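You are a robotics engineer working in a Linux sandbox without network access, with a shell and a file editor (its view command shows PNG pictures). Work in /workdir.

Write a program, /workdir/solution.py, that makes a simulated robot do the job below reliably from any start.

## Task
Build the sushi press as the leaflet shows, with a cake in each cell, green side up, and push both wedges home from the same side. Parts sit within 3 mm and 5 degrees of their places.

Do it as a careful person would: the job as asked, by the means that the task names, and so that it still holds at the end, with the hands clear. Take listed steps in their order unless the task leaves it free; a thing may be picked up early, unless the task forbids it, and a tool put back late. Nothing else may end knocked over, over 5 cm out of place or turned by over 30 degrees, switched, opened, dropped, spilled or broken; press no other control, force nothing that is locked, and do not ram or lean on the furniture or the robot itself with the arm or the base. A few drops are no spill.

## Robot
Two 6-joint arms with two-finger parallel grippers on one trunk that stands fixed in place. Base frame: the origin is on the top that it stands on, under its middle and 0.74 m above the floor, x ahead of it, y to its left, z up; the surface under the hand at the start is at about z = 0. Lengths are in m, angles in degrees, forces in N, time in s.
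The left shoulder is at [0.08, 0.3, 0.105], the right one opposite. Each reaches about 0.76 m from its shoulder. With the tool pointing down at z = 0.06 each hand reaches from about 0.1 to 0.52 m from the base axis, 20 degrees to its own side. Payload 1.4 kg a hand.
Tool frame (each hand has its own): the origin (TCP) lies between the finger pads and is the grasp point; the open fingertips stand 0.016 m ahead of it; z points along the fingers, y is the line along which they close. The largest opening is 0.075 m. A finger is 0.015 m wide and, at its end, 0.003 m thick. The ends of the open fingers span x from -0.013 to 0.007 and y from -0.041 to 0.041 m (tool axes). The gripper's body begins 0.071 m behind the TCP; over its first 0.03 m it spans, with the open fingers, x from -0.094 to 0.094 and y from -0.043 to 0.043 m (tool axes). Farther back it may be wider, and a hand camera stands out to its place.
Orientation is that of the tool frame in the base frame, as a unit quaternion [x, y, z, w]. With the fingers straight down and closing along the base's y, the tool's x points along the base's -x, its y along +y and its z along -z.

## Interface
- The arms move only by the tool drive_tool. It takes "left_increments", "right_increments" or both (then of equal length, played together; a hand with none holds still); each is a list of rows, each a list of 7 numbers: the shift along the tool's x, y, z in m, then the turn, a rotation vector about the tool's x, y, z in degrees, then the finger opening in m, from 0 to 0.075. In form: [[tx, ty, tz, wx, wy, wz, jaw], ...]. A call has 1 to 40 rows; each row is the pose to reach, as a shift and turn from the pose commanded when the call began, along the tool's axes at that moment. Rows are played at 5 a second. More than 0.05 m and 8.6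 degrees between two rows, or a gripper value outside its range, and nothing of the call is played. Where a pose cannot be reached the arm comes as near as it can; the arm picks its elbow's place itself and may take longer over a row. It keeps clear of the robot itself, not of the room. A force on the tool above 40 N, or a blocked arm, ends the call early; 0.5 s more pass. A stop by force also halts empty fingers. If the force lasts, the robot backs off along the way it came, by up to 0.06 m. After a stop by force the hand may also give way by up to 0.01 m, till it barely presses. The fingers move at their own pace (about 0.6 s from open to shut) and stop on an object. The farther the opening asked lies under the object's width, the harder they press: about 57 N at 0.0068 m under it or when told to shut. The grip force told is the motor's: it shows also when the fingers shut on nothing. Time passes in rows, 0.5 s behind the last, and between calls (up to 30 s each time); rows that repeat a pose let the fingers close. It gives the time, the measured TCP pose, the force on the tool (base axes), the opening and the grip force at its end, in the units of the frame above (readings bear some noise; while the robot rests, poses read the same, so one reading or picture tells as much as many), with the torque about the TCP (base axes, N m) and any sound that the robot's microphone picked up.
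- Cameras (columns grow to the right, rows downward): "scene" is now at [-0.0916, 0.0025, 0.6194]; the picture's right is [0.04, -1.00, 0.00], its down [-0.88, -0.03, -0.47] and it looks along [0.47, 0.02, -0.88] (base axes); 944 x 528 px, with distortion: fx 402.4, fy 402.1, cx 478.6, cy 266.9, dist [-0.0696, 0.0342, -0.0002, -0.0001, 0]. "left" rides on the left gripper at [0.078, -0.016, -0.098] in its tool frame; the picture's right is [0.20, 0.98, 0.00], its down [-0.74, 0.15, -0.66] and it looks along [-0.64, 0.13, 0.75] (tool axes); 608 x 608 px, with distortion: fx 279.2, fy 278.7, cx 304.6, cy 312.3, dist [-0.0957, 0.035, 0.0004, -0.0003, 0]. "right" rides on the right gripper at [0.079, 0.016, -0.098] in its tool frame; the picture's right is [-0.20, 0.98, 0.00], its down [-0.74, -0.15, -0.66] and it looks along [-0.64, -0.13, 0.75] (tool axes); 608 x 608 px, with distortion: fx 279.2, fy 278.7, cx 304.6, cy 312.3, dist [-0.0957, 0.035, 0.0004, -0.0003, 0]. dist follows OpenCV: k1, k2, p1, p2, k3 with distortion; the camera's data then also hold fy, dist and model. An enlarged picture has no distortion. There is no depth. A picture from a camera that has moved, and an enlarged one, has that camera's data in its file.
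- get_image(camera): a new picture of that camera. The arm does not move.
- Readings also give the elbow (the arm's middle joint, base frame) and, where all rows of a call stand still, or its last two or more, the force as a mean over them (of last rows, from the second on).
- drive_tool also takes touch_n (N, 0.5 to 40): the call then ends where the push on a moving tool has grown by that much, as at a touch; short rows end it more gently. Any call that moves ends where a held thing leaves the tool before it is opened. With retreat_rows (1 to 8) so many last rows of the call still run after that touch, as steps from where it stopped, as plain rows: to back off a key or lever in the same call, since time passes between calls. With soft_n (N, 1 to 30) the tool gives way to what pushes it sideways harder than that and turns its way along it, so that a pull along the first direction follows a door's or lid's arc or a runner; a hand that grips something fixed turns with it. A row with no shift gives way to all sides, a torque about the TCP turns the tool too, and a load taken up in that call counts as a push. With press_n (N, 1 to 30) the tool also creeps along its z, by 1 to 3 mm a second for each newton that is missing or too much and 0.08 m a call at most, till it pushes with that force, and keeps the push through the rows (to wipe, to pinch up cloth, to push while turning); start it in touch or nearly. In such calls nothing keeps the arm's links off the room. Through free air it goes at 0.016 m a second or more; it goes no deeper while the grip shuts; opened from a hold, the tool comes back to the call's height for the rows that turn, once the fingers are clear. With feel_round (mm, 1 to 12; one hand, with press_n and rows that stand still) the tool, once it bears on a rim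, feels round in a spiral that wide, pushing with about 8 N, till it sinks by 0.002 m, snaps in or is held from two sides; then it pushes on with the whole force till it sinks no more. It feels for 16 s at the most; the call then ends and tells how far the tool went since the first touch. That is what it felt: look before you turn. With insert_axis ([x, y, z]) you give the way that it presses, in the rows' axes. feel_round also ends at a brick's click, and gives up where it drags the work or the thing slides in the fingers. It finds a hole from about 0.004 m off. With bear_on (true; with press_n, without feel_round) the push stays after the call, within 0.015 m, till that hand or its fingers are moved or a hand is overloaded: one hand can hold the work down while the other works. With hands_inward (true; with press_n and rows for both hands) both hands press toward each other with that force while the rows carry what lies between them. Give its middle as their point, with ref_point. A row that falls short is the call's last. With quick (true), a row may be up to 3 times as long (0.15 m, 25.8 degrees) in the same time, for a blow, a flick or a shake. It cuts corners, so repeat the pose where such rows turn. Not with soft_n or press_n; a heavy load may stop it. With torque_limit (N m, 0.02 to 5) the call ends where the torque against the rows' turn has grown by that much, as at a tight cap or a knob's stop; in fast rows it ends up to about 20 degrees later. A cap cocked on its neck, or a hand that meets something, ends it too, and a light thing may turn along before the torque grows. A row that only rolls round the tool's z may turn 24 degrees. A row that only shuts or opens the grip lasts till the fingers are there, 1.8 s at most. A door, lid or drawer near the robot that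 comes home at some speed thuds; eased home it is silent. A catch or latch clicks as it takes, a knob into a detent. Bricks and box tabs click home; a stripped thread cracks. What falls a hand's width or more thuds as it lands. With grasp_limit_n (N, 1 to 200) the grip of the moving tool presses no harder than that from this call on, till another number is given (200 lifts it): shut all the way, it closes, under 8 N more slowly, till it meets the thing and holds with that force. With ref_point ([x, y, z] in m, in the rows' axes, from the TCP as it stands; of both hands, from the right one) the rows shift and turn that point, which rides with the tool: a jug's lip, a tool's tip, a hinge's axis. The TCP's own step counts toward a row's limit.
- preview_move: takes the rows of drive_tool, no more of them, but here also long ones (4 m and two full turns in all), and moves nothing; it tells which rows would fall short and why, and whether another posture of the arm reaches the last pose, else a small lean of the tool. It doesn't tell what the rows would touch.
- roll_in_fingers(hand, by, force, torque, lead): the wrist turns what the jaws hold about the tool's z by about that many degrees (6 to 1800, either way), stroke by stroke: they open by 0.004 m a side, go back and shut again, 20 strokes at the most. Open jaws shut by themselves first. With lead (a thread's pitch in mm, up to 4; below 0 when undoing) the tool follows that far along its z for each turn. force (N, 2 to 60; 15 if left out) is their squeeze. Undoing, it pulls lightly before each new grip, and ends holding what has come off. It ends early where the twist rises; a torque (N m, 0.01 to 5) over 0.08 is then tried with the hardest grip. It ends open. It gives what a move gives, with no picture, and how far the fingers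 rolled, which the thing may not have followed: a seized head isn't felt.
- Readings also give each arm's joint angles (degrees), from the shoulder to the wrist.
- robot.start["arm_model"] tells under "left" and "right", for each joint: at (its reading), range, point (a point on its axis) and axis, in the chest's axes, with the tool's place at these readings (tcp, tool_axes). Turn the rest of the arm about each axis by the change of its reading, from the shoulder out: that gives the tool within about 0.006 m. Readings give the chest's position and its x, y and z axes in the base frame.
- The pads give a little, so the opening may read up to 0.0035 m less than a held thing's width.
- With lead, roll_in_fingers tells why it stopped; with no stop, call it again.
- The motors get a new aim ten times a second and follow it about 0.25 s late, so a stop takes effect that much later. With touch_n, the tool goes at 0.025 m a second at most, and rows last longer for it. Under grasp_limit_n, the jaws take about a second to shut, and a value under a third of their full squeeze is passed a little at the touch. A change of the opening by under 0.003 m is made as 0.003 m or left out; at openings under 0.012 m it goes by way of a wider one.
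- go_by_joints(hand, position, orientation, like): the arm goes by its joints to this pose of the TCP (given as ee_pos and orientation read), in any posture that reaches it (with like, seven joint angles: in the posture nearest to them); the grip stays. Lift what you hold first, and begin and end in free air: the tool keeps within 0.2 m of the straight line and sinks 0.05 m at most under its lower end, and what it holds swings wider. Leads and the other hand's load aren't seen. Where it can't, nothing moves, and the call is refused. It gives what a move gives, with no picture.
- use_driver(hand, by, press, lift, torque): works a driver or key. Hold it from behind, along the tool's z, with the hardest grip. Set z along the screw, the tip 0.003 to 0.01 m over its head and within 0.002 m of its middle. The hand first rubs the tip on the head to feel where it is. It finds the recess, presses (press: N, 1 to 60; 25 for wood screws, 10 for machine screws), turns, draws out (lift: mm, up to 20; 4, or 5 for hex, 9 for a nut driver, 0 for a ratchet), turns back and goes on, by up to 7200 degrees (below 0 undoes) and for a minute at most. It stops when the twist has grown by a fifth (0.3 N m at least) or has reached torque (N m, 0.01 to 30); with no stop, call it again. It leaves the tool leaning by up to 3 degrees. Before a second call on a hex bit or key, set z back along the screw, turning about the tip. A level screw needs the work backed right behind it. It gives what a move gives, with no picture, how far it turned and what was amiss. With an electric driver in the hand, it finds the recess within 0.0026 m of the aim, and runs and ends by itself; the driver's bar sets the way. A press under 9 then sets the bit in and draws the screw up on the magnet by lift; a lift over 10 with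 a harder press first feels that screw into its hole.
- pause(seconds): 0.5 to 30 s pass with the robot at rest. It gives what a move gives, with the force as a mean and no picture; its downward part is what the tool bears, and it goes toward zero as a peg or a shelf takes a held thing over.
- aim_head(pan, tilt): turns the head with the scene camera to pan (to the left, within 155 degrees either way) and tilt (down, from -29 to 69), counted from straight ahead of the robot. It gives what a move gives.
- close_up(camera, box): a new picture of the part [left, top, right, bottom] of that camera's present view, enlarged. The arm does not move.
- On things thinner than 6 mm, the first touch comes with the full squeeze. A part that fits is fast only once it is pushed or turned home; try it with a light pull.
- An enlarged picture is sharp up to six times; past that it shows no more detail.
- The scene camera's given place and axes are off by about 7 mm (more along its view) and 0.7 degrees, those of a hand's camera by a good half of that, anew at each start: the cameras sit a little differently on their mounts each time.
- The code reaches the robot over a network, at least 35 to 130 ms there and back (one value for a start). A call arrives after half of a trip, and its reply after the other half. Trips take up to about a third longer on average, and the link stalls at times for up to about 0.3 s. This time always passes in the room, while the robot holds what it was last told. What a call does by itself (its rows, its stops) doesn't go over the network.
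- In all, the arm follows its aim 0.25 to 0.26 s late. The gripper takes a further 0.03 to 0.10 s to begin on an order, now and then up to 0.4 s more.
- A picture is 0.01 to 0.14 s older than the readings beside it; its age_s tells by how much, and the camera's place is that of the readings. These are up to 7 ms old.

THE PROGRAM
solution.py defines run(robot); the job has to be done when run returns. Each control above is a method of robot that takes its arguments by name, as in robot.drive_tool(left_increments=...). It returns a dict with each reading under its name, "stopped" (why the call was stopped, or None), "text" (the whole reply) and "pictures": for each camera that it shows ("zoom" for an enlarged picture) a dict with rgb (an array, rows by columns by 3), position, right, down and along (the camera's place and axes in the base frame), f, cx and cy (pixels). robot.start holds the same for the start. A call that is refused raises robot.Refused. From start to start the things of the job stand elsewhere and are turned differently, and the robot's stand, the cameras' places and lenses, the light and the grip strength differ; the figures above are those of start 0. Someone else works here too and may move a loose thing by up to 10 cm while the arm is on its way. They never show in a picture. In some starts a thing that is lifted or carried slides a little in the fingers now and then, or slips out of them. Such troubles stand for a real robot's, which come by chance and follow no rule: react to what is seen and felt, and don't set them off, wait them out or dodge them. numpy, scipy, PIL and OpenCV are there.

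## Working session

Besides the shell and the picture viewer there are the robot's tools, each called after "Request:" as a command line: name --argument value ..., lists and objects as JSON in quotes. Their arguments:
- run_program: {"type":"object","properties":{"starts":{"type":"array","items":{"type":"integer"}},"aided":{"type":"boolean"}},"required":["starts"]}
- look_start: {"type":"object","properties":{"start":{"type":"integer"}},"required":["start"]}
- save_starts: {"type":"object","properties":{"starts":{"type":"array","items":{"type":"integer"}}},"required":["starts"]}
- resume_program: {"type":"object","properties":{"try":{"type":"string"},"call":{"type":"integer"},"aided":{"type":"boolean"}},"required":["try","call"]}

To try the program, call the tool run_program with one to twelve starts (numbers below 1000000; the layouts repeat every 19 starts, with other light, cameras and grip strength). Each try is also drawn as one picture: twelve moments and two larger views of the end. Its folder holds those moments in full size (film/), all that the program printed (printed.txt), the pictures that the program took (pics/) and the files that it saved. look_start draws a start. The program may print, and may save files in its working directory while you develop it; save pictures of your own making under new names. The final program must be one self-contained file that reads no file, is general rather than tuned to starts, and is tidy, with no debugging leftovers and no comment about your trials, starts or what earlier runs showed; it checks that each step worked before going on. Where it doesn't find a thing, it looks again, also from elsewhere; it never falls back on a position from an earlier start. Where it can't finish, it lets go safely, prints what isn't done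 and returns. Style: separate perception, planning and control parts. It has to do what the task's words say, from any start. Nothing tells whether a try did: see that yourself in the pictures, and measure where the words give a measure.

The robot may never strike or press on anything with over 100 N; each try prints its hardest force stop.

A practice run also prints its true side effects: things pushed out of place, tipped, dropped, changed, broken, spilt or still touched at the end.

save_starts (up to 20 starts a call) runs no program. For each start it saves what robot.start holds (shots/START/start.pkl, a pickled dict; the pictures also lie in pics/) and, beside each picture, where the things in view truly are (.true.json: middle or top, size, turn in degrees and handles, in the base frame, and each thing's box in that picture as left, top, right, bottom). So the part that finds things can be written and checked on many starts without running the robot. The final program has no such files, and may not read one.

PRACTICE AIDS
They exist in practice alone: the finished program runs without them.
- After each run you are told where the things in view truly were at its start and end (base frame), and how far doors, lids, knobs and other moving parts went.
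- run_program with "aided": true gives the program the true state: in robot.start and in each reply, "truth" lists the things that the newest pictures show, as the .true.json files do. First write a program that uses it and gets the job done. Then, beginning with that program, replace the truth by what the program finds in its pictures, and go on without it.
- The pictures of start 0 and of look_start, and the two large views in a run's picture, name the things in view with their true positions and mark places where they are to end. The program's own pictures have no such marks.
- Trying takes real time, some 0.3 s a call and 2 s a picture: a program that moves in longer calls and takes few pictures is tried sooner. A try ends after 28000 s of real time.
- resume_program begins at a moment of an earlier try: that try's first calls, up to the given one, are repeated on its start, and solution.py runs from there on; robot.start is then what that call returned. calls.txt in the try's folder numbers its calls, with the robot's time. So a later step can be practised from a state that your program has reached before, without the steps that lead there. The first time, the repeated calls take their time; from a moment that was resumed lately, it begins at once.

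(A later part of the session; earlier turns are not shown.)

```bash
cd /workdir && cat src/62_eyes.py
```

```text
# ======================================================================================
# Perception: taking pictures and keeping the world up to date
# ======================================================================================
SURE, GOOD, FAIR, POOR = 0.7, 0.52, 0.45, 0.35


def box_round(lens, camera, points, margin):
    """The box of a camera's plain picture that holds the points and a margin (m) round them."""
    points = (np.asarray(points)[:, None] + margin * np.vstack([np.eye(3), -np.eye(3)])).reshape(-1, 3)
    local = apply(inverse(camera), points)
    flat = np.clip(local[:, :2] / np.maximum(local[:, 2:], 0.02), -1.4, 1.4)
    square = np.minimum((flat ** 2).sum(1, keepdims=True), 2.0)
    pixels = flat * (1 + lens['dist'][0] * square + lens['dist'][1] * square ** 2) * lens['f'] + (lens['cx'], lens['cy'])
    size = np.array(lens['rgb'].shape[1::-1])
    span = size * np.clip((np.ptp(np.clip(pixels, 0, size), axis=0) / size).max(), 0.22, 1)
    middle = (np.clip(pixels, 0, size).min(0) + np.clip(pixels, 0, size).max(0)) / 2
    corner = np.clip(middle - span / 2, 0, size - span)
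    return [int(v) for v in np.r_[corner, corner + span]]


def carried_over(covariance, source, target):
    """The covariance of one frame's pose as felt in another frame."""
    A = adjoint(inverse(target) @ source)
    return A @ covariance @ A.T


def seat_priors(slot, base, fall):
    """The ways in which a part may lie after it was let go that far out of its slot, the right one first."""
    body, home = slot.body, slot.body.T
    if body.kind == 'wedge':
        tipped = home @ shift(y=-10.75 * MM) @ turn(X, 6 * DEG) @ shift(y=7 * MM)
        return [Prior(body, spread((0.7, slack, 0.25), (tilt, 1, 1.5)), T)
                for T, slack, tilt in ((home, 2.5, 0.4), (tipped, 4, 1.2), (tipped @ shift(y=-10 * MM), 7, 3))]
    twist = min(4.0, 0.15 / body.shape.radius)
    priors = [Prior(body, spread(2 + out / (4 * MM), twist + out / (3 * MM), pose(body.shape.centre)), moved(home, out * base.T[:3, 2]))
              for out in dict.fromkeys((0.0, fall / 2, fall))]
    if body.kind == 'cake':
        tumbles = [turn(axis, angle * DEG) for axis in (X, Y) for angle in (30, -30, 60, -60, 90, -90)] + [OVERTURNED]
        priors += [Prior(body, spread(4, 8, pose(body.shape.centre)), home @ lying('cake', tumble)) for tumble in tumbles]
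    return priors + [Prior(body, priors[0].covariance, T) for T in body.look_alikes()]


def toppled_priors(body, home):
    """The ways in which a long wall may lean or lie after it was pushed over in its groove."""
    middle, edge = pose(body.shape.centre), (FLOOR_TOP - SLAB_TOP) * MM
    over = [shift(y=-s * 5 * MM, z=edge) @ turn(X, s * lean * DEG) @ shift(y=s * 5 * MM, z=-sunk * MM)
            for s in (1, -1) for lean, sunk in ((90, 11), (90, 4), (60, 6), (35, 6), (18, 6))]
    off = [shift(y=-s * out * MM, z=(height - SLAB_TOP) * MM) @ turn(X, s * lean * DEG) @ inverse(middle)
           for s in (1, -1) for lean, out, height in ((130, 38, 18), (120, 43, 15), (150, 33, 21))]
    return [Prior(body, spread((3, 4, 2), (8, 1, 1), middle), home @ T) for T in over + off]


class Eyes:
    """Takes pictures and fits the world and the arms' calibrations to them."""

    def __init__(self, rig, arms, world):
        self.rig, self.arms, self.world = rig, arms, world
        self.lenses, self.whites = rig.robot.start['pictures'], {}
        self.scene = self.scene_prior = None

    def _picture(self, name, camera=None, points=None, margin=0.0):
        lens = self.lenses[name]
        box = [0, 0, *lens['rgb'].shape[1::-1]] if points is None else box_round(lens, camera.T, points, margin)
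        return self.rig.call('close_up', camera=name, box=box)['pictures']['zoom']

    def _classified(self, name, view, whole):
        """Whole pictures tell the colour of the table in this camera, by which materials are told apart."""
        whites = self.whites.setdefault(name, [])
        white = view.table_colour() if whole and len(whites) < 3 else None
        if white is not None:
            whites.append(white)
        colours = np.array(whites or [np.full(3, np.median(view.coarse))])
        view.classify(np.median(colours / colours[:, 1:2], axis=0) * np.median(colours[:, 1]), self.world.bodies)
        return view

    def aim_head(self, pan):
        self.rig.call('aim_head', pan=float(pan), tilt=58.0)
        self.scene = None

    def scene_view(self, points=None, margin=0.0):
        picture = self._picture('scene', self.scene, points, margin)
        if self.scene is None:
            self.scene = Node(told_pose(picture))
            self.scene_prior = Prior(self.scene, spread((5, 5, 8), 0.6))
        screens = [node for arm in self.arms.values() for node in arm.nodes()]
        return self._classified('scene', View(picture, self.scene, screens, 4 * MM), points is None)

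    def hand_view(self, arm, points=None, margin=0.0):
        picture = self._picture(arm.side, arm.camera, points, margin)
        arm.update(told_pose(picture) @ inverse(arm.calibration.told_mount))
        screens = arm.nodes()
        for node in screens[len(LINKS):]:
            node.ride_on(arm.camera)
        view = View(picture, arm.camera, screens[:2] + screens[len(LINKS):-1], (1.2 if arm.calibrated else 4) * MM, True)
        return self._classified(arm.side, view, points is None)

    def _learn(self, arm, covariance):
        arm.calibration.learn(arm.q, arm.camera.T, covariance)

    def _expect(self, arm):
        mean, covariance = arm.calibration.expected_camera(arm.q)
        return Prior(arm.camera, covariance, mean)

    # ---------------------------------------------------------------- the scene camera
    def find_base(self):
        """Finds the base in the whole scene picture."""
        view = self.scene_view()
        zone = self.world.zone() if self.world.home is not None else ((0.1, 0.6), (-0.45, 0.45))
        seated = self.world.press()[1:] if self.world.of_kind('base') else []
        found = search({'base': 1}, [view], [], zone, 0.25 if seated else 0.4)
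        if not found:
            return None
        T = max((found[0].T @ flip for flip in symmetries('base')), key=lambda T: T[0, 1])
        if self.world.home is None:
            self.world.bodies.append(found[0])
            self.world.home = T[:3, 3] * (1, 1, 0)
        self.world.base.T = T
        return view

    def _follow_press(self, views, parts):
        """Fits the press near its place by some parts of it; gives the agreement, or None if they are hidden."""
        base = self.world.base
        views = views or [self.scene_view(base.corners(), 10 * MM)]
        before, pairs = base.T, [(view, body) for view in views for body in parts]
        share, number, _ = locate(pairs, self.world.bodies, Prior(base, base.level_spread((2, 2, 0.01), (0.01, 0.01, 1))), 2)
        if share < POOR or number < 150 or np.abs(apply(before, base.shape.corners) - base.corners()).max() < 1.5 * MM:
            base.T = before
        return share if number >= 150 else None

    def check_press(self, views=None):
        """Follows the press in the scene camera, and searches for it if it shows poorly; True if it has been moved."""
        base, press = self.world.base, self.world.press()
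        before, share = base.T, self._follow_press(views, press)
        if share is not None and share < GOOD:
            near = base.T
            rival = self.find_base() and self._follow_press(views, press)
            if not rival or rival < max(share + 0.05, FAIR):
                base.T = near
                if share < POOR and (self._follow_press(views, [base]) or 0) < GOOD:
                    raise Trouble('the press is not to be seen')
        return np.abs(apply(before, base.shape.corners) - base.corners()).max() > 4 * MM

    def toppled_walls(self, views=None):
        """The slots whose long wall no longer shows in its groove. Once the cross walls are all in, none can fall."""
        world, slots = self.world, []
        for slot in world.slots:
            if slot.kind == 'long wall' and slot.body and world.next_slot('divider'):
                views, body = views or [self.scene_view(world.base.corners(), 10 * MM)], slot.body
                share, number, _ = locate([(view, body) for view in views], world.bodies, Prior(body, spread(0.7, 0.5)), 3)
                world.seat(slot, body)
                if share < POOR and number > 120:
                    slots.append(slot)
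        return slots

    def _find_toppled(self, views):
        """Looks for a missing long wall in the press or leaning on it, where it doesn't stand out by its colour."""
        world = self.world
        for slot in world.slots:
            if slot.kind == 'long wall' and slot.visit and not slot.body and world.missing([slot.kind]):
                body, fits = Body(slot.kind, np.eye(4)), []
                for prior in toppled_priors(body, slot.poses(world.base)[0]):
                    body.T = prior.mean
                    share = locate([(view, body) for view in views], world.bodies + [body], prior, 4)[0]
                    fits.append((share - times_refuted(body, world.refuted) / 10, len(fits), body.T))
                share, _, body.T = max(fits)
                if share > GOOD:
                    world.bodies.append(body)

    def survey(self, wide=None):
        """Looks the whole table over with the scene camera: forgets what has moved and searches for what is missing."""
        world, first = self.world, wide is not None
        (near, far), (right, left) = world.zone() * (1, 0.97) + ((0.06, 0), (0.04, 0))
        x, y = (near + far) / 2 - 0.04, world.home[1]
        views = [self.scene_view([(a, b, 0) for a in xs for b in ys], 10 * MM)
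                 for xs in ((near, x), (x, far)) for ys in ((right + 0.08, y), (y, left - 0.08))]
        views.append(wide or self.scene_view())
        if first:
            self._level_scene(views)
        else:
            self.check_press(views)
        for slot in self.toppled_walls(views):
            print(f'The {slot.name} has fallen over.')
            for other in world.slots:
                if other is slot or (other.body and other.kind in CROSS_WALLS):
                    world.unseat(other)
        for body in world.loose() + ([] if first else world.of_kind(*BOARDS)):
            traces = trace_all([(view, body) for view in views], world.bodies, 5)
            share, number = agreement(traces, 2.5)
            if share < FAIR and number >= 25:
                world.bodies.remove(body)
        self._find_toppled(views)
        for kinds in SEARCH_ROUNDS[1:]:
            self._search(kinds, views, 0.4 if kinds == BOARDS else 0.47)
            if first and kinds == BOARDS:
                self._level_scene(views)
                self._find_leaflet(views)
                for view in views:
                    view.classify(view.white, world.bodies)
        if first:
            self._level_scene(views)
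        return views[-1]

    def _search(self, kinds, views, least):
        """Searches for the missing things of some kinds; again after a find, which may have drawn attention from others."""
        world, found = self.world, True
        while found and world.missing(kinds):
            total = sum(world.missing(kinds).values())
            wanted = dict.fromkeys(kinds, total) if kinds == CROSS_WALLS else world.missing(kinds)
            found = search(wanted, views, world.bodies, world.zone() + ((0, 0), (0.03, -0.03)), least, world.refuted)[:total]
            world.bodies += found
            if kinds == CROSS_WALLS:
                self._gauge(found, views)

    def _gauge(self, walls, views, weight=1.0):
        """End walls and dividers differ only in thickness, so each is fitted as both."""
        for wall in walls:
            others = [body for body in self.world.bodies if body is not wall]
            thick, thin = (rate(Body(kind, wall.T), views, others, self.world.ground(), 0.0) for kind in CROSS_WALLS)
            wall.thickness += weight * (thick.agreement - thin.agreement)
        self.world.sort_cross_walls()

    def _level_scene(self, views):
        """Corrects the scene camera's pose so that the things found lie flat on the table."""
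        world, things = self.world, [body for body in self.world.bodies if body.kind != 'leaflet']
        for reach in (6, 4):
            priors = [(world.ground() if body.kind in RESTS else Ground([])).resting_prior(body, 20, 5) for body in things]
            refine([(view, body) for view in views for body in things], world.bodies, priors + [self.scene_prior], reach)
        for body in world.of_kind('base', *BOARDS):
            body.T = Ground([]).resting_prior(body, 1, 1).mean

    def _find_leaflet(self, views):
        """The leaflet stands behind the press; where it isn't made out, the arms keep further off."""
        leaflet = Body('leaflet', pose(self.world.home + (0.16, 0, 0)))
        prior = Prior(leaflet, spread((18, 18, 1), (0.3, 1, 4)))
        if locate([(view, leaflet) for view in views], self.world.bodies + [leaflet], prior, 5)[0] < GOOD:
            leaflet.T = moved(prior.mean, -0.02 * X)
        self.world.bodies.append(leaflet)

    # ---------------------------------------------------------------- the hands' cameras
    def fit_press(self, arm, views, without=None):
        """Finds where the hand's camera is against the press; False if the press doesn't show as it should."""
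        pairs = [(view, body) for view in views for body in self.world.press() if body is not without]
        before, prior = arm.camera.T, self._expect(arm)
        wider = Prior(arm.camera, prior.covariance + carried_over(spread((1.5, 1.5, 0.5), 0.3), self.world.base.T, before), prior.mean)
        share, number, _ = locate(pairs, self.world.bodies, wider, 3 if arm.calibrated else 8)
        if share < (POOR if arm.calibrated else FAIR) or number < 100:
            arm.camera.T = before
            return False
        self._learn(arm, refine(pairs, self.world.bodies, [prior], 4)[1][arm.camera])
        return True

    def fit_pushed_press(self, arm, view):
        """The same for a press that the hand may have shifted or tilted, from which the arm must not learn."""
        prior, play = self._expect(arm), spread((1.5, 4, 0.5), (1.2, 0.2, 1.2))
        prior = Prior(arm.camera, prior.covariance + carried_over(play, self.world.base.T, arm.camera.T), arm.camera.T)
        return locate([(view, body) for body in self.world.press()], self.world.bodies, prior, 5)[0] > POOR

    def _likeliest(self, view, priors, handicap, enough):
        """Fits a body from each prior, unless the first agrees well enough; gives the best one's agreement and number.

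        Rice is full of edges, so a cake is judged by its green and its grains as well.
        """
        body, fits = priors[0].node, []
        for prior in priors:
            body.T = prior.mean
            share, number, _ = locate([(view, body)], self.world.bodies, prior, 4)
            share *= number / (number + 5)
            green, grain = (view.green_match(self.world.bodies), view.grain_match(body)) if body.kind == 'cake' else (0.0, 0.0)
            fits.append((share + green + grain - handicap * bool(fits) - 0.002 * prior.cost(), share, len(fits), body.T))
            if grain > 0.45 or (fits[0][1] > enough and body.kind != 'cake'):
                break
        _, share, which, body.T = max(fits, key=lambda fit: fit[0])
        return share, which

    def fit_held(self, arm, view, first=False):
        """Finds how the held part sits in the fingers: as it was taken, or slid between the pads. False if it doesn't show.

        The first look also tells where the pads are, which a hard part then keeps to.
        """
        body, taken = arm.held, arm.camera.T @ arm.held_at
        pads, off = inverse(taken) @ arm.tool() @ PAD, 1.0 if first or body.kind == 'cake' else 0.4
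        guesses = [(0, (0.7, 1.2 * off, 0.7), (off, 1, off)), (0, (6, 1.5 * off, 6), (1.5 * off, 10, 1.5 * off))]
        if body.kind == 'cake':
            body.shape = squashed_cake(int(np.abs(pads[:3, 1]).argmax()), min(1.0, round(arm.width() / arm.held_width, 2)))
            guesses += [(tip, (4, 1.5, 4), (1.5, 10, 1.5)) for tip in (25, -25, 50, -50)]
        priors = [Prior(body, spread(shifts, turns, pads), taken @ pads @ turn(Y, tip * DEG) @ inverse(pads))
                  for tip, shifts, turns in guesses]
        share, slid = self._likeliest(view, priors, 0.08, SURE - 0.05)
        seen = share > (FAIR if slid else POOR)
        if not seen:
            body.T = taken
        elif body.kind == 'cake' and (not slid or view.grain_match(body) > 0.3):
            arm.held_at, body.grain = body.local, view.grain_of(body)
        elif (first or slid) and share > GOOD:
            arm.held_at = body.local
        return seen

    def fit_bar_ends(self, bar):
        """Shifts the bar along itself to where the scene camera shows its ends. The hand's camera sees little but its sides."""
        before, view, bodies = bar.T, self.scene_view(bar.corners(), 30 * MM), self.world.bodies
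        locate([(view, bar)], bodies, Prior(bar, spread((0.3, 3, 3), 1.2)), 2)
        bar.T = before @ end_shift(bar, [view], bodies, 100 * MM)
        share, number, _ = locate([(view, bar)], bodies, Prior(bar, spread((5, 2, 2), 1)), 4)
        bar.T = before @ shift(x=(inverse(before) @ bar.T)[0, 3] * (share > GOOD and number > 60))

    def learn_from_grip(self, arm, grip):
        """The part's faces lie against the pads, which shows where the camera is on the hand."""
        mount = inverse(arm.held.T @ grip.square) @ arm.camera.T
        arm.calibration.learn_mount(mount, spread((50, 0.5, 50), (1, 30, 1), inverse(mount) @ PAD))
        arm.calibration.pin(arm.q, arm.camera.T)

    def fit_loose(self, arm, body):
        """Finds a loose part near where it should be, from close by; False if it isn't there."""
        world, view = self.world, self.hand_view(arm, body.corners(), 22 * MM)
        camera_prior, fits = self._expect(arm), []
        if body.kind == 'bar':
            self.fit_bar_ends(body)
        elif body.kind in CROSS_WALLS:
            self._gauge([body], [view], 2.0)
        for T in [body.T] + body.look_alikes():
            body.T = T
            prior = world.ground().resting_prior(body, 2, 2)
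            play = carried_over(camera_prior.covariance, arm.camera.T, T) + spread(1.5, min(4.0, 0.1 / body.shape.radius))
            share, number, _ = locate([(view, body)], world.bodies, Prior(body, prior.covariance + play), 5)
            fits.append((support(share, number) * (0.95 if fits else 1), share, number, prior, body.T))
        _, share, number, prior, body.T = max(fits, key=lambda fit: fit[0])
        if share < SURE - 0.1 * (body.kind != 'wedge'):
            rival = self._search_near(body, [view], 40 * MM)
            if rival and rival.agreement > share + 0.03:
                body.T = rival.T
                return True
        if share < GOOD or number < 40:
            return False
        before = arm.camera.T, body.T
        covariances = refine([(view, body)], world.bodies, [camera_prior, prior], 4)[1]
        if camera_prior.cost() + prior.cost() < 25:
            self._learn(arm, covariances[arm.camera])
        else:
            arm.camera.T, body.T = before
        return True

    def _search_near(self, body, views, reach):
        others = [b for b in self.world.bodies if b is not body]
        found = search({body.kind: 1}, views, others, body.middle()[:2, None] + (-reach, reach))
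        return found[0] if found else None

    def find_again(self, arm, body):
        """Searches the hand's whole picture for a part that has gone from its place; forgets it if it isn't there."""
        found = self._search_near(body, [self.hand_view(arm)], 0.14)
        if found:
            body.T = found.T
        else:
            self.world.forget(body)

    def fit_seated(self, arm, slot, fall):
        """Finds a part that was let go that far out of its slot; False if it doesn't show near there."""
        body, base = slot.body, self.world.base
        view = self.hand_view(arm, body.corners(), 30 * MM)
        self.fit_press(arm, [view], without=body)
        home = body.T
        if body.kind == 'bar':
            self.fit_bar_ends(body)
        handicap, enough = 0.12 if body.kind == 'cake' else 0.04, 1.0 if body.kind == 'wedge' else SURE
        share, _ = self._likeliest(view, seat_priors(slot, base, fall), handicap, enough)
        others = [other for other in self.world.bodies if other is not body]
        seen = share > (GOOD + 0.05 if body.kind == 'bar' else FAIR)
        seen &= body.kind != 'cake' or view.green_match(self.world.bodies) > view.green_match(others)
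        if not seen:
            body.T = home
        return seen

    def search_missing(self, arm):
        """Searches the hand's whole picture for whatever is missing; gives the view."""
        view = self.hand_view(arm)
        for kinds in SEARCH_ROUNDS[2:]:
            self._search(kinds, [view], 0.5)
        return view
```

```bash
cd /workdir && cat src/22_robot_shapes.py src/24_shapes.py dev/rs.py dev/tail.py
```

```text
# ======================================================================================
# Perception: the robot's own shape (mm, in the frames of its links)
# ======================================================================================
def skin(solids, spacing):
    """Points over the surface of solids."""
    points = []
    for solid in solids:
        for a, b, c in solid.facets:
            n = math.ceil(max(np.linalg.norm(e) for e in (b - a, c - b, a - c)) / spacing * 1.5)
            i, j = np.triu_indices(n + 1)
            points.append(a + np.outer(i / n, b - a) + np.outer((j - i) / n, c - a))
    points = np.vstack(points)
    first = np.unique(np.round(points / spacing), axis=0, return_index=True)[1]
    return np.vstack([points[first]] + [solid.corners for solid in solids])


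def finger_solids(sign):
    """A finger whose pad lies in the plane y = 0."""
    layers = [((-4, 7), 3, 16), ((-18, 7), 7, 0), ((-39, 7), 14, -20), ((-60, 7), 21, -35),
              ((-97, 7), 28, -49), ((-97, 7), 28, -70)]
    layers = [(xs, (0, sign * thickness), z) for xs, thickness, z in layers]
    return [loft(layers[:3]), loft(layers[2:4]), loft(layers[3:])]


def round_rod(radius, centre, zs):
    return Solid([(centre[0] + radius * math.cos(a), centre[1] + radius * math.sin(a), z)
                  for a in (np.arange(8) + 0.5) * math.pi / 4 for z in zs])


FINGERS = {sign: Shape(finger_solids(sign)) for sign in (1, -1)}
PALM = Shape([block((-97, 7), both(46), (-87, -62)), block((-100, -70), both(16), (-110, -87)),
              round_rod(31, (-44, 0), (-190, -87)), block((-15, 85), both(20), (-130, -113))])
CAMERA_BODY = Shape([block(both(22), both(22), (-28, -1))])
LINKS = {0: Shape([round_rod(42, (0, 0), (-105, -45)), block((-35, 55), both(42), (-45, 35))]),
         1: Shape([block(both(33), both(36), (30, 70)), block(both(27), both(28), (70, 190)),
                   block(both(36), both(42), (190, 302))]),
         2: Shape([block((-40, 75), both(48), (-40, 95)), block((70, 285), both(38), (25, 95))]),
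         3: Shape([block((-35, 110), both(36), (-35, 100))])}
ROBOT_STAND = Shape([round_rod(56, (0, 0), (0, 60)), loft([(both(35), both(35), 60), ((-140, 10), both(60), 700)])]
                    + [block((22, 98), both(102, y), (0, 7)) for y in (300, -300)])


# ======================================================================================
# Perception: the shapes of the parts (mm; x along, y across, z up from the middle of the underside)
# ======================================================================================
SLAB_TOP, FLOOR_TOP, POST_X, POST_HALF, MORTISE, POST_SHOULDER = 22, 28, 122, (10, 8), (106.4, 123.3), 134.6
GROOVE_Y, END_WALL_X, DIVIDER_X, CELL_PITCH = 33, 86, 28, 56


def base_solids():
    (wide, deep), (low, high), root, neck = POST_HALF, MORTISE, SLAB_TOP - 0.6, FLOOR_TOP - 2
    solids = [block(both(120), both(40), (0, 2.7), ORANGE), block(both(139.6), both(57.6), (2.7, root), ORANGE),
              loft([(both(103.5), both(half), z) for half, z in ((27.2, root), (27.2, neck), (26.6, FLOOR_TOP))], PALE)]
    for s in (-1, 1):
        x, levels = s * POST_X, ((0, root), (0, neck), (0.8, FLOOR_TOP))
        solids += [loft([(both(103.5), (s * (38.7 + chamfer), s * 52), z) for chamfer, z in levels], ORANGE),
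                   loft([((s * (103.7 + chamfer), s * 110), both(52), z) for chamfer, z in levels], ORANGE),
                   block(both(wide, x), both(deep), (root, low), PALE),
                   block((x - wide, x - 4.7), both(deep), (low, high), PALE),
                   block((x + 4.7, x + wide), both(deep), (low, high), PALE),
                   loft([(both(wide, x), both(deep), high), (both(wide, x), both(deep), POST_SHOULDER),
                         (both(7.7, x), both(5.4), 140.4)], PALE)]
    return solids


def wall_solids(length, thickness, height, notches, upward):
    """A wall with notches (place, width) that have chamfered mouths, in its upper or its lower edge."""
    def level(h):
        return h if upward else height - h
    root, end, ys = height - 19.4, length / 2, both(thickness / 2)
    solids = [block(both(end), ys, (level(0), level(root)), PALE)]
    xs = [-end] + [x for place, width in notches for x in both(width / 2, place)] + [end]
    for a, b in zip(xs[::2], xs[1::2]):
        outline = [(a, root), (b, root), (a, height - 3), (b, height - 3),
                   (a + 1.5 * (a > -end), height), (b - 1.5 * (b < end), height)]
        solids.append(prism([(x, level(h)) for x, h in outline], ys, PALE))
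    return solids


def lid_solids():
    feet = [loft([(both(22.9, x), both(25.7), 0), (both(24.4, x), both(27.2), 3), (both(24.4, x), both(27.2), 16)], PALE)
            for x in (-CELL_PITCH, 0, CELL_PITCH)]
    return feet + [block(both(81), both(14.8), (16, 26), PALE), block(both(60), both(7.9), (26, 38), PALE)]


def bar_solids():
    solids = [block(both(POST_X - 11), both(15), (0, 14), ORANGE)]
    for s in (-1, 1):
        solids.append(block((s * (POST_X + 11), s * 141), both(15), (0, 14), ORANGE))
        solids += [block(both(11, s * POST_X), (t * 9, t * 15), (0, 14), ORANGE) for t in (-1, 1)]
    return solids


def wedge_solids():
    sections = ((-8.4, 4, 13.6), (26, 4, 10.1), (30, 2.6, 8.3))
    return [block(both(6.9), (-30, -8.4), (0, 19.9), DARK),
            Solid([(s * half, y, z) for y, half, top in sections for s in (-1, 1) for z in (0, top)], DARK)]


def cake_solids():
    angles = (np.arange(12) + 0.5) * math.pi / 6
    stalks = [prism(zip(8.72 * k + 4.3 * np.cos(angles), 25.55 + 4.25 * np.sin(angles)), both(24.3), GREEN) for k in range(-2, 3)]
    return [block(both(22.3), both(24.6), (0, 23), RICE)] + stalks


def leaning_panel(span, half_width, proud):
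    """A stretch of the leaflet, measured up its slope. Its printed frame shows like the rim of a panel that stands proud."""
    return prism([(0.5 * s + depth, 0.866 * s) for s in span for depth in (-proud, 2)], both(half_width))


CROSS_NOTCHES = [(-GROOVE_Y, 11.2), (GROOVE_Y, 11.2)]
LONG_NOTCHES = [(-END_WALL_X, 11.2), (-DIVIDER_X, 7.2), (DIVIDER_X, 7.2), (END_WALL_X, 11.2)]
BOARD_TOP = 8
SHAPES = {'base': Shape(base_solids(), 2.5 * MM),
          'long wall': Shape(wall_solids(206, 10, 44, LONG_NOTCHES, True), 2 * MM),
          'end wall': Shape(wall_solids(100, 10, 38, CROSS_NOTCHES, False), 2 * MM),
          'divider': Shape(wall_solids(100, 6, 38, CROSS_NOTCHES, False), 2 * MM),
          'cake': Shape(cake_solids(), 2 * MM, crispness=0.8),
          'lid': Shape(lid_solids(), 2 * MM),
          'bar': Shape(bar_solids(), 2 * MM),
          'wedge': Shape(wedge_solids(), 1 * MM),
          'mould board': Shape([block(both(130), both(130), (0, BOARD_TOP), BOARD)], 5 * MM),
          'cake board': Shape([block(both(130), both(150), (0, BOARD_TOP), BOARD)], 5 * MM),
          'leaflet': Shape([leaning_panel((0, 305), 210, 0), leaning_panel((13, 272), 199, 1)], 6 * MM)}
RACKS = Shape([block(both(21, 58), both(3, y + s * (6.5 if abs(y) < 60 else 8.5)), (0, 16)) for y in (-90, -30, 30, 90) for s in (-1, 1)]
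              + [block(both(3, x + s * 8.5), both(21), (0, 16)) for x in (-100, -42) for s in (-1, 1)])
LEAFLET_STAND = Shape([prism([(-4, 0), (148, 268), (200, 268), (200, 0)], both(216))])

# The ways in which each kind of part can lie, the usual one first, with the quarter turns that it takes to right it.
UPRIGHT, ON_FACE, ON_END, OVERTURNED = np.eye(4), turn(X, 90 * DEG), turn(Y, 90 * DEG), turn(X, math.pi)
WALL_RESTS = [(UPRIGHT, 0), (ON_FACE, 2), (ON_END, 1), (OVERTURNED, 2)]
RESTS = {'long wall': WALL_RESTS, 'end wall': WALL_RESTS, 'divider': WALL_RESTS,
         'cake': [(UPRIGHT, 0), (ON_FACE, 1), (ON_END, 1), (OVERTURNED, 2)],
         'lid': WALL_RESTS + [(turn(X, 131 * DEG), 3)],
         'bar': [(UPRIGHT, 0), (ON_FACE, 2)],
         'wedge': [(UPRIGHT, 0), (ON_END, 2), (inverse(ON_END), 2), (turn(Y, math.pi), 2), (ON_FACE, 1)]}
COUNTS = {'base': 1, 'mould board': 1, 'cake board': 1, 'long wall': 2, 'lid': 1, 'bar': 1, 'cake': 3,
          'end wall': 2, 'divider': 2, 'wedge': 2}


@functools.cache
def squashed_cake(axis, share):
    """A cake that the fingers have squeezed to that share of its width along one axis."""
    cake, scale = SHAPES['cake'], np.where(np.arange(3) == axis, share, 1.0)
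    solids = [Solid((cake.centre + (solid.corners - cake.centre) * scale) / MM, solid.material) for solid in cake.solids]
    return Shape(solids, 2 * MM, cake.crispness)


def lying(kind, rest, spot=(0, 0, 0), yaw=0.0):
    """The pose of a thing that lies that way with its middle over the spot."""
    shape = SHAPES[kind]
    middle = apply(rest, shape.centre)
    return pose(spot) @ turn(Z, yaw) @ shift(-middle[0], -middle[1], -apply(rest, shape.corners)[:, 2].min()) @ rest


# planning only: how many moves does a part need from each rest?  usage: rs.py kind[,kind] n [rest indices]
exec(open('/workdir/dev/off.py').read())
import sys,time
_log=open('/dev/null','w')
def rest_of(b):
    up=b.T[2,:3]; k=np.abs(up).argmax(); return '+-'[int(up[k]<0)]+'xyz'[k]+('' if abs(up[k])>.99 else '~')
def sim(job,slot,body,verbose=False):
    w=job.world; seq=[]
    for i in range(7):
        r=_choose(w,job.calibrations,slot)
        if r is None: return seq+['NO PICK']
        v=r[1]; g=Grip(body.kind,v.grip.square,v.grip.width); T0=body.T
        body.T=moved(v.T@inverse(g.T),FIRST_LIFT*Z); body.ride_on(Node(np.eye(4)))
        p=Router(w,job.calibrations,body,slot).next_visit(v.side,g); body.ride_on(None)
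        up=T0[2,:3]; k=np.abs(up).argmax()
        seq.append('%s %s w%.0f t%.0f g%.1f'%('+-'[int(up[k]<0)]+'xyz'[k],v.side[0],v.grip.width/MM,math.acos(min(1,-v.T[2,2]))/DEG,v.grip.cost))
        if p is None: return seq+['NO PUT']
        if p.drop is not None: return seq+['OK c%.1f'%p.cost]
        body.T=p.part; body.T=w.ground().resting_prior(body,1,1).mean; body.rested+=(body.T,)
    return seq+['LOOP']
if __name__=='__main__':
  rng=np.random.default_rng(int(os.environ.get('SEED',1)))
  for kind in sys.argv[1].replace('_',' ').split(','):
    for ri,(rest,_) in enumerate(RESTS[kind]):
      if len(sys.argv)>3 and str(ri) not in sys.argv[3]: continue
      for rep in range(int(sys.argv[2])):
        st=str(rng.choice([39,40,42,43,44,45,47]))
        n,tag,job,extra=[s for s in states('051','pick',start=st) if s[3][0].kind==kind][-1]
        w=job.world; slot=extra[0]; body=[b for b in w.loose() if b.kind==kind][0]; body.rested=(); body.failed_grips=()
        side=1 if 'wall' in kind or kind=='divider' else -1
        while True:
            spot=np.array([rng.uniform(.14,.5),w.home[1]+side*rng.uniform(-.05,.45),0]); body.T=lying(kind,rest,spot,rng.uniform(0,6.28))
            h=w.ground().height(apply(body.T,body.shape.face_points))
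            if np.ptp(h)>1e-3 or h[0]>.01: continue
            body.T=moved(body.T,h[0]*Z)
            if Space(w.obstacles(without=body)[1:]).gap([(moved(body.T,4*MM*Z),PART_CLOUDS[kind])])>3*MM: break
        t=time.time(); m=body.middle()/MM; s=sim(job,slot,body); _print(kind,ri,st,m.round(),' | '.join(s),'%.0fs'%(time.time()-t),flush=True)

# ---------------- dev harness ----------------
import pickle,time,traceback,sys,os
np.set_printoptions(precision=1,suppress=True,linewidth=200)
_log=open('dev.txt','w'); _t0=time.time(); _n=[0]; _job=[None]; _truth=[[]]; _pic=[0]
_NAMES={'sushi press base':'base','long mould wall':'long wall','thick end wall':'end wall','thin divider':'divider','knotweed sushi cake':'cake','pressing lid':'lid','cross bar':'bar','wedge':'wedge','sushi mould board':'mould board','sushi cake board':'cake board'}
def L(*a):
    print('%4.0f %4.0f #%d'%(time.time()-_t0,_job[0].rig.readings.get('time_s',0) if _job[0] else 0,_n[0]),*a,file=_log,flush=True)
def _tw(T): return to_twist(T)/np.r_[[MM]*3,[DEG]*3]
_still={}
def _watch(truth):
    for t in truth:
        if t['name'] in _NAMES and 'board' not in t['name'] and 'base' not in t['name']: continue
        if 'bowl' in t['name']: continue
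        c=np.array(t.get('centre',t.get('top',[0,0,0])),float); s=_still.setdefault(t['name'],[c,c])
        if np.linalg.norm(c-s[1])>3*MM: L('!! TRUE MOVE',t['name'],(c-s[1])/MM); s[1]=c
class _Robot:
    def __init__(s,r):
        s.r=r; s.start=r.start; s.Refused=r.Refused; s.f=None if os.environ.get('REPLAY') else open('calls.pkl','wb'); s.save('start',{},r.start); _truth[0]=r.start.get('truth',[])
    def save(s,name,kw,rep):
        if s.f is None: return
        rep=dict(rep); rep['pictures']={k:dict(p,rgb=cv2.imencode('.png',np.ascontiguousarray(p['rgb']),[cv2.IMWRITE_PNG_COMPRESSION,1])[1]) for k,p in (rep.get('pictures') or {}).items()}
        pickle.dump((name,kw,rep),s.f); s.f.flush()
    def __getattr__(s,name):
        def f(**kw):
            rep=getattr(s.r,name)(**kw); _n[0]+=1; s.save(name,kw,rep)
            if rep.get('truth'): _truth[0]=rep['truth']; _watch(rep['truth'])
            if name=='drive_tool':
                side='left' if 'left_increments' in kw else 'right'
                snd=[l for l in rep.get('text','').split('\n') if 'sound' in l.lower() or 'heard' in l.lower()]
                if rep['stopped'] or snd or 'touch_n' in kw or 'short' in rep.get('text',''): L('      drive',side,len(kw[side+'_increments']),np.array(kw[side+'_increments'][-1][:3])/MM,{k:v for k,v in kw.items() if 'incr' not in k},'F',np.array(rep[side+'_contact_force']),'w %.1f'%(rep[side+'_gripper_width']/MM),(rep['stopped'] or '')[:70],snd or '','SHORT' if 'short' in rep.get('text','') else '')
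            return rep
        return f
def _err(b):
    ts=[t for t in _truth[0] if _NAMES.get(t['name'])==b.kind]
    if not ts: return ''
    t=min(ts,key=lambda t:np.linalg.norm(b.middle()-t['centre']))
    return 'err %s yaw %.0f/%.0f tilt %.0f/%.0f'%((b.middle()-t['centre'])/MM,math.atan2(b.T[1,0],b.T[0,0])/DEG,t['yaw'],math.acos(min(1,b.T[2,2]))/DEG,t['tilt'])
def _true_off(slot,w):
    ts=[t for t in _truth[0] if _NAMES.get(t['name'])==slot.kind]; bs=[t for t in _truth[0] if t['name']=='sushi press base']
    if not ts or not bs: return ''
    c=np.array(bs[0]['centre'])*(1,1,0); B=max((pose(c)@turn(Z,bs[0]['yaw']*DEG+k) for k in (0,math.pi)),key=lambda T:T[0,1])
    o=min((apply(inverse(B),t['centre'])-apply(slot.local,SHAPES[slot.kind].centre) for t in ts),key=np.linalg.norm)
    return 'TRUE %s'%(o/MM)
def _draw(views,bodies,tag):
    for view in views:
        im=np.ascontiguousarray((255*(view.rgb[...,::-1]/255)**.75).astype(np.uint8))
        for b in bodies:
            if not view.shows(b): continue
            t=Trace(view,b,_job[0].world.bodies,most=500)
            for u in view.project(apply(b.T,t.points)): cv2.circle(im,tuple(np.round(u*16).astype(int)),12,(255,0,0) if b.carrier is not view.camera else (0,0,255),-1,cv2.LINE_AA,4)
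        cv2.putText(im,'%d %s'%(_n[0],tag),(4,16),0,.55,(0,255,255),2)
        os.makedirs('ov',exist_ok=True); _pic[0]+=1; cv2.imwrite('ov/%03d_%03d_%s.jpg'%(_n[0],_pic[0],tag),im)
def _wrap(cls,name,after=None,before=None):
    f=getattr(cls,name)
    def g(s,*a,**k):
        c=before(s,*a,**k) if before else None
        r=f(s,*a,**k)
        if after: after(s,r,c,*a,**k)
        return r
    setattr(cls,name,g)
_last=[None]; _views=[]
_locate=locate
def locate(*a,**k):
    r=_locate(*a,**k); _last[0]='%.2f/%d'%r[:2]; return r
_wrap(Eyes,'hand_view',lambda s,r,c,*a,**k:_views.append(r) or _views.__delitem__(slice(0,-5)))
_wrap(Eyes,'scene_view',lambda s,r,c,*a,**k:_views.append(r) or _views.__delitem__(slice(0,-5)))
def _a(s,r,c,arm,views,without=None):
    L('    press',arm.side,r,_last[0],'cam moved',_tw(inverse(c)@arm.camera.T),'mount',arm.calibration.state[12:15]/MM,'sd',np.sqrt(np.diag(arm.calibration.covariance)[12:15])/MM)
    if without is None: _draw(views,s.world.bodies,'press')
_wrap(Eyes,'fit_press',_a,lambda s,arm,*a,**k:arm.camera.T)
def _a(s,r,c,arm,view,**k):
    P=inverse(arm.tool()@PAD); L('    held',r,_last[0],'moved',_tw(P@arm.held.T@inverse(P@c)),'w %.1f'%(arm.width()/MM),_err(arm.held))
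    _draw([view],[arm.held],'held')
_wrap(Eyes,'fit_bar_ends',lambda s,r,c,b:(L('    ends',_last[0],(b.middle()-c)/MM,_err(b),'base',_err(s.world.base)),_draw(_views[-1:],[b],'ends')),lambda s,b:b.middle())
_wrap(Eyes,'fit_held',_a,lambda s,arm,view,**k:arm.held.T)
def _a(s,r,c,arm,body):
    L('    loose',body.kind,r,_last[0],'moved',_tw(inverse(c[0])@body.T),'cam',_tw(inverse(c[1])@arm.camera.T),_err(body)); _draw(_views[-1:],s.world.bodies,'loose')
_wrap(Eyes,'fit_loose',_a,lambda s,arm,body:(body.T,arm.camera.T))
def _a(s,r,c,arm,slot,fall):
    o,a=slot.offset(s.world.base,slot.body); L('    seated',r,_last[0],o/MM,_true_off(slot,s.world),'%.1f deg'%(a/DEG),_err(slot.body)); _draw(_views[-1:],s.world.bodies,'seated')
_wrap(Eyes,'fit_seated',_a)
_wrap(Eyes,'fit_pushed_press',lambda s,r,c,arm,view:(L('    pushed',r,_last[0],'wedge by',(arm.held.middle()-c)/MM),_draw([view],s.world.bodies,'pushed')),lambda s,arm,view:arm.held.middle())
_wrap(Eyes,'check_press',lambda s,r,c,*a:L('    check moved' if r else '    check',r,_last[0],_tw(inverse(c)@s.world.base.T)),lambda s,*a:s.world.base.T)
def _a(s,r,c,*a):
    L('  survey: missing',s.world.missing(COUNTS),'cam',_tw(inverse(s.scene_prior.mean)@s.scene.T))
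    for b in s.world.bodies: L('      %-11s q%.2f'%(b.kind,b.quality),b.middle()/MM,'tilt %.0f'%(math.acos(min(1,b.T[2,2]))/DEG),_err(b))
    _draw(_views[-5:],s.world.bodies,'survey')
_wrap(Eyes,'survey',_a)
_wrap(Eyes,'search_missing',lambda s,r,c,arm:(L('    sweep missing',s.world.missing(RESTS)),_draw([r],s.world.bodies,'sweep')))
_wrap(Eyes,'find_again',lambda s,r,c,arm,b:(L('    find again',b in s.world.bodies,b.middle()/MM,_err(b)),_draw(_views[-1:],s.world.bodies,'again')))
def _v(v): return v and '%s w%.0f tilt %.0f %s jaw %.0f g%.1f c%.1f drop %s at %s'%(v.side,v.grip.width/MM,math.acos(min(1,-v.T[2,2]))/DEG,'cam-low' if v.T[2,0]<-.1 else 'cam-high' if v.T[2,0]>.1 else '',v.jaw/MM,getattr(v.grip,'cost',0),v.cost,v.drop,v.T[:3,3]/MM)
_choose=choose_part
def choose_part(w,c,slot):
    r=_choose(w,c,slot); L('PICK',slot.name,r and _v(r[1]),r and (r[1].grip.askew/DEG if r[1].grip.askew.any() else '')); return r
_wrap(Router,'next_visit',lambda s,r,c,*a:L('PUT',_v(r)))
_wrap(Arm,'feel_to',lambda s,r,c,T,f:L('    feel_to left %.1f'%(r/MM),(s.tool()[:3,3]-T[:3,3])/MM,'%.1f deg'%(distance(s.tool(),T)[1]/DEG)))
_wrap(Arm,'set_jaw',lambda s,r,c,jaw,**k:k and L('    shut',k,'w %.1f'%(s.width()/MM),'N',s.rig.readings[s.side+'_gripper_force']))
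_wrap(Job,'__init__',lambda s,r,c,*a:_job.__setitem__(0,s))
import io
class _P(pickle.Pickler):
    def persistent_id(s,o):
        if isinstance(o,Shape): return next((k for k,v in SHAPES.items() if v is o),'cake')
        if isinstance(o,_Robot): return '@robot'
        if isinstance(o,type) and globals().get(o.__name__) is o: return '@'+o.__name__
        if isinstance(o,np.ndarray) and o.dtype==np.uint8 and o.ndim==3: return ('rgb',o.shape)
def _unsnap(data,robot):
    class U(pickle.Unpickler):
        def persistent_load(s,k):
            return np.broadcast_to(np.uint8(0),k[1]) if isinstance(k,tuple) else robot if k=='@robot' else globals()[k[1:]] if k[0]=='@' else SHAPES[k]
    return U(io.BytesIO(data)).load()
def _snap(tag,*extra):
    b=io.BytesIO(); _P(b).dump((_job[0],extra,_truth[0]))
    with open('snaps.pkl','ab') as f: pickle.dump((_n[0],tag,b.getvalue()),f)
def _snaps(d):
    f=open(d+'/snaps.pkl','rb'); out=[]
    while True:
        try: out.append(pickle.load(f))
        except EOFError: return out
_SNAP=[True]
for _name in ('fit_loose','find_again','fit_seated','fit_held','fit_press'):
    _wrap(Eyes,_name,None,lambda s,arm,*a,_name=_name,**k:_SNAP[0] and _snap(_name,arm,*[x for x in a if not isinstance(x,(View,list))]))
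for _name in ('pick','put'):
    _wrap(Job,_name,None,lambda s,*a,_name=_name:_SNAP[0] and _snap(_name,*a))
_print=print
def print(*a,**k):
    _print(*a,**k)
    if not k: L('!!',*a)
    if sys.exc_info()[0] not in (None,Trouble): _print('UNEXPECTED',traceback.format_exc()[-900:]); L('!! UNEXPECTED',traceback.format_exc()[-900:])
_run=run; _Job=Job
def run(robot):
    global Job
    robot=_Robot(robot)
    if robot.start['time_s']>0:
        d,n=open('/workdir/dev/resume.txt').read().split(); _n[0]=int(n)
        job,extra,_=_unsnap([x for x in _snaps(d) if x[0]==int(n)][-1][2],robot); _job[0]=job
        Job.__new__=lambda c,*a:job; Job.__init__=lambda s,r:None; Job.prepare=lambda s:None
        if os.path.exists('/workdir/dev/patch.py'): 
            g=dict(globals(),job=job,extra=extra); exec(open('/workdir/dev/patch.py').read(),g)
            if g.get('STOP'): return
    try: _run(robot)
    except Exception: print(traceback.format_exc()[-1500:])
    L('end')
    try: _judge(robot)
    except Exception: print(traceback.format_exc()[-600:])
def _judge(robot):
    if not _truth[0]: return
    robot.get_image(camera='scene'); w=_job[0].world; bad=[]; out=[]
    bs=[t for t in _truth[0] if t['name']=='sushi press base'][0]
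    B=max((pose(np.array(bs['centre'])*(1,1,0))@turn(Z,bs['yaw']*DEG+k) for k in (0,math.pi)),key=lambda T:T[0,1])
    for slot in w.slots:
        ts=[t for t in _truth[0] if _NAMES.get(t['name'])==slot.kind]
        if slot.kind=='cake': ts=[t for t in ts if np.linalg.norm(apply(inverse(B),t['centre'])-apply(slot.local,SHAPES['cake'].centre))<25*MM]
        if not ts and slot.kind=='cake' and slot.body: continue
        if not ts: bad.append(slot.name+' unseen'); continue
        o,t=min((((apply(inverse(B),t['centre'])-apply(slot.local,SHAPES[slot.kind].centre))/MM,t) for t in ts),key=lambda x:np.linalg.norm(x[0]))
        if np.linalg.norm(o)>(7 if slot.kind=='cake' else 2.6) or t['tilt']>4: bad.append('%s %s t%d'%(slot.name,o.round(),t['tilt']))
        if slot.kind=='wedge': out.append(round(o[1],1))
    print('JUDGE','FAIL '+'; '.join(bad)[:300] if bad else 'OK','wedges',*out,{k:((v[1]-v[0])/MM).round().tolist() for k,v in _still.items() if np.linalg.norm(v[1]-v[0])>3*MM} or '')
```

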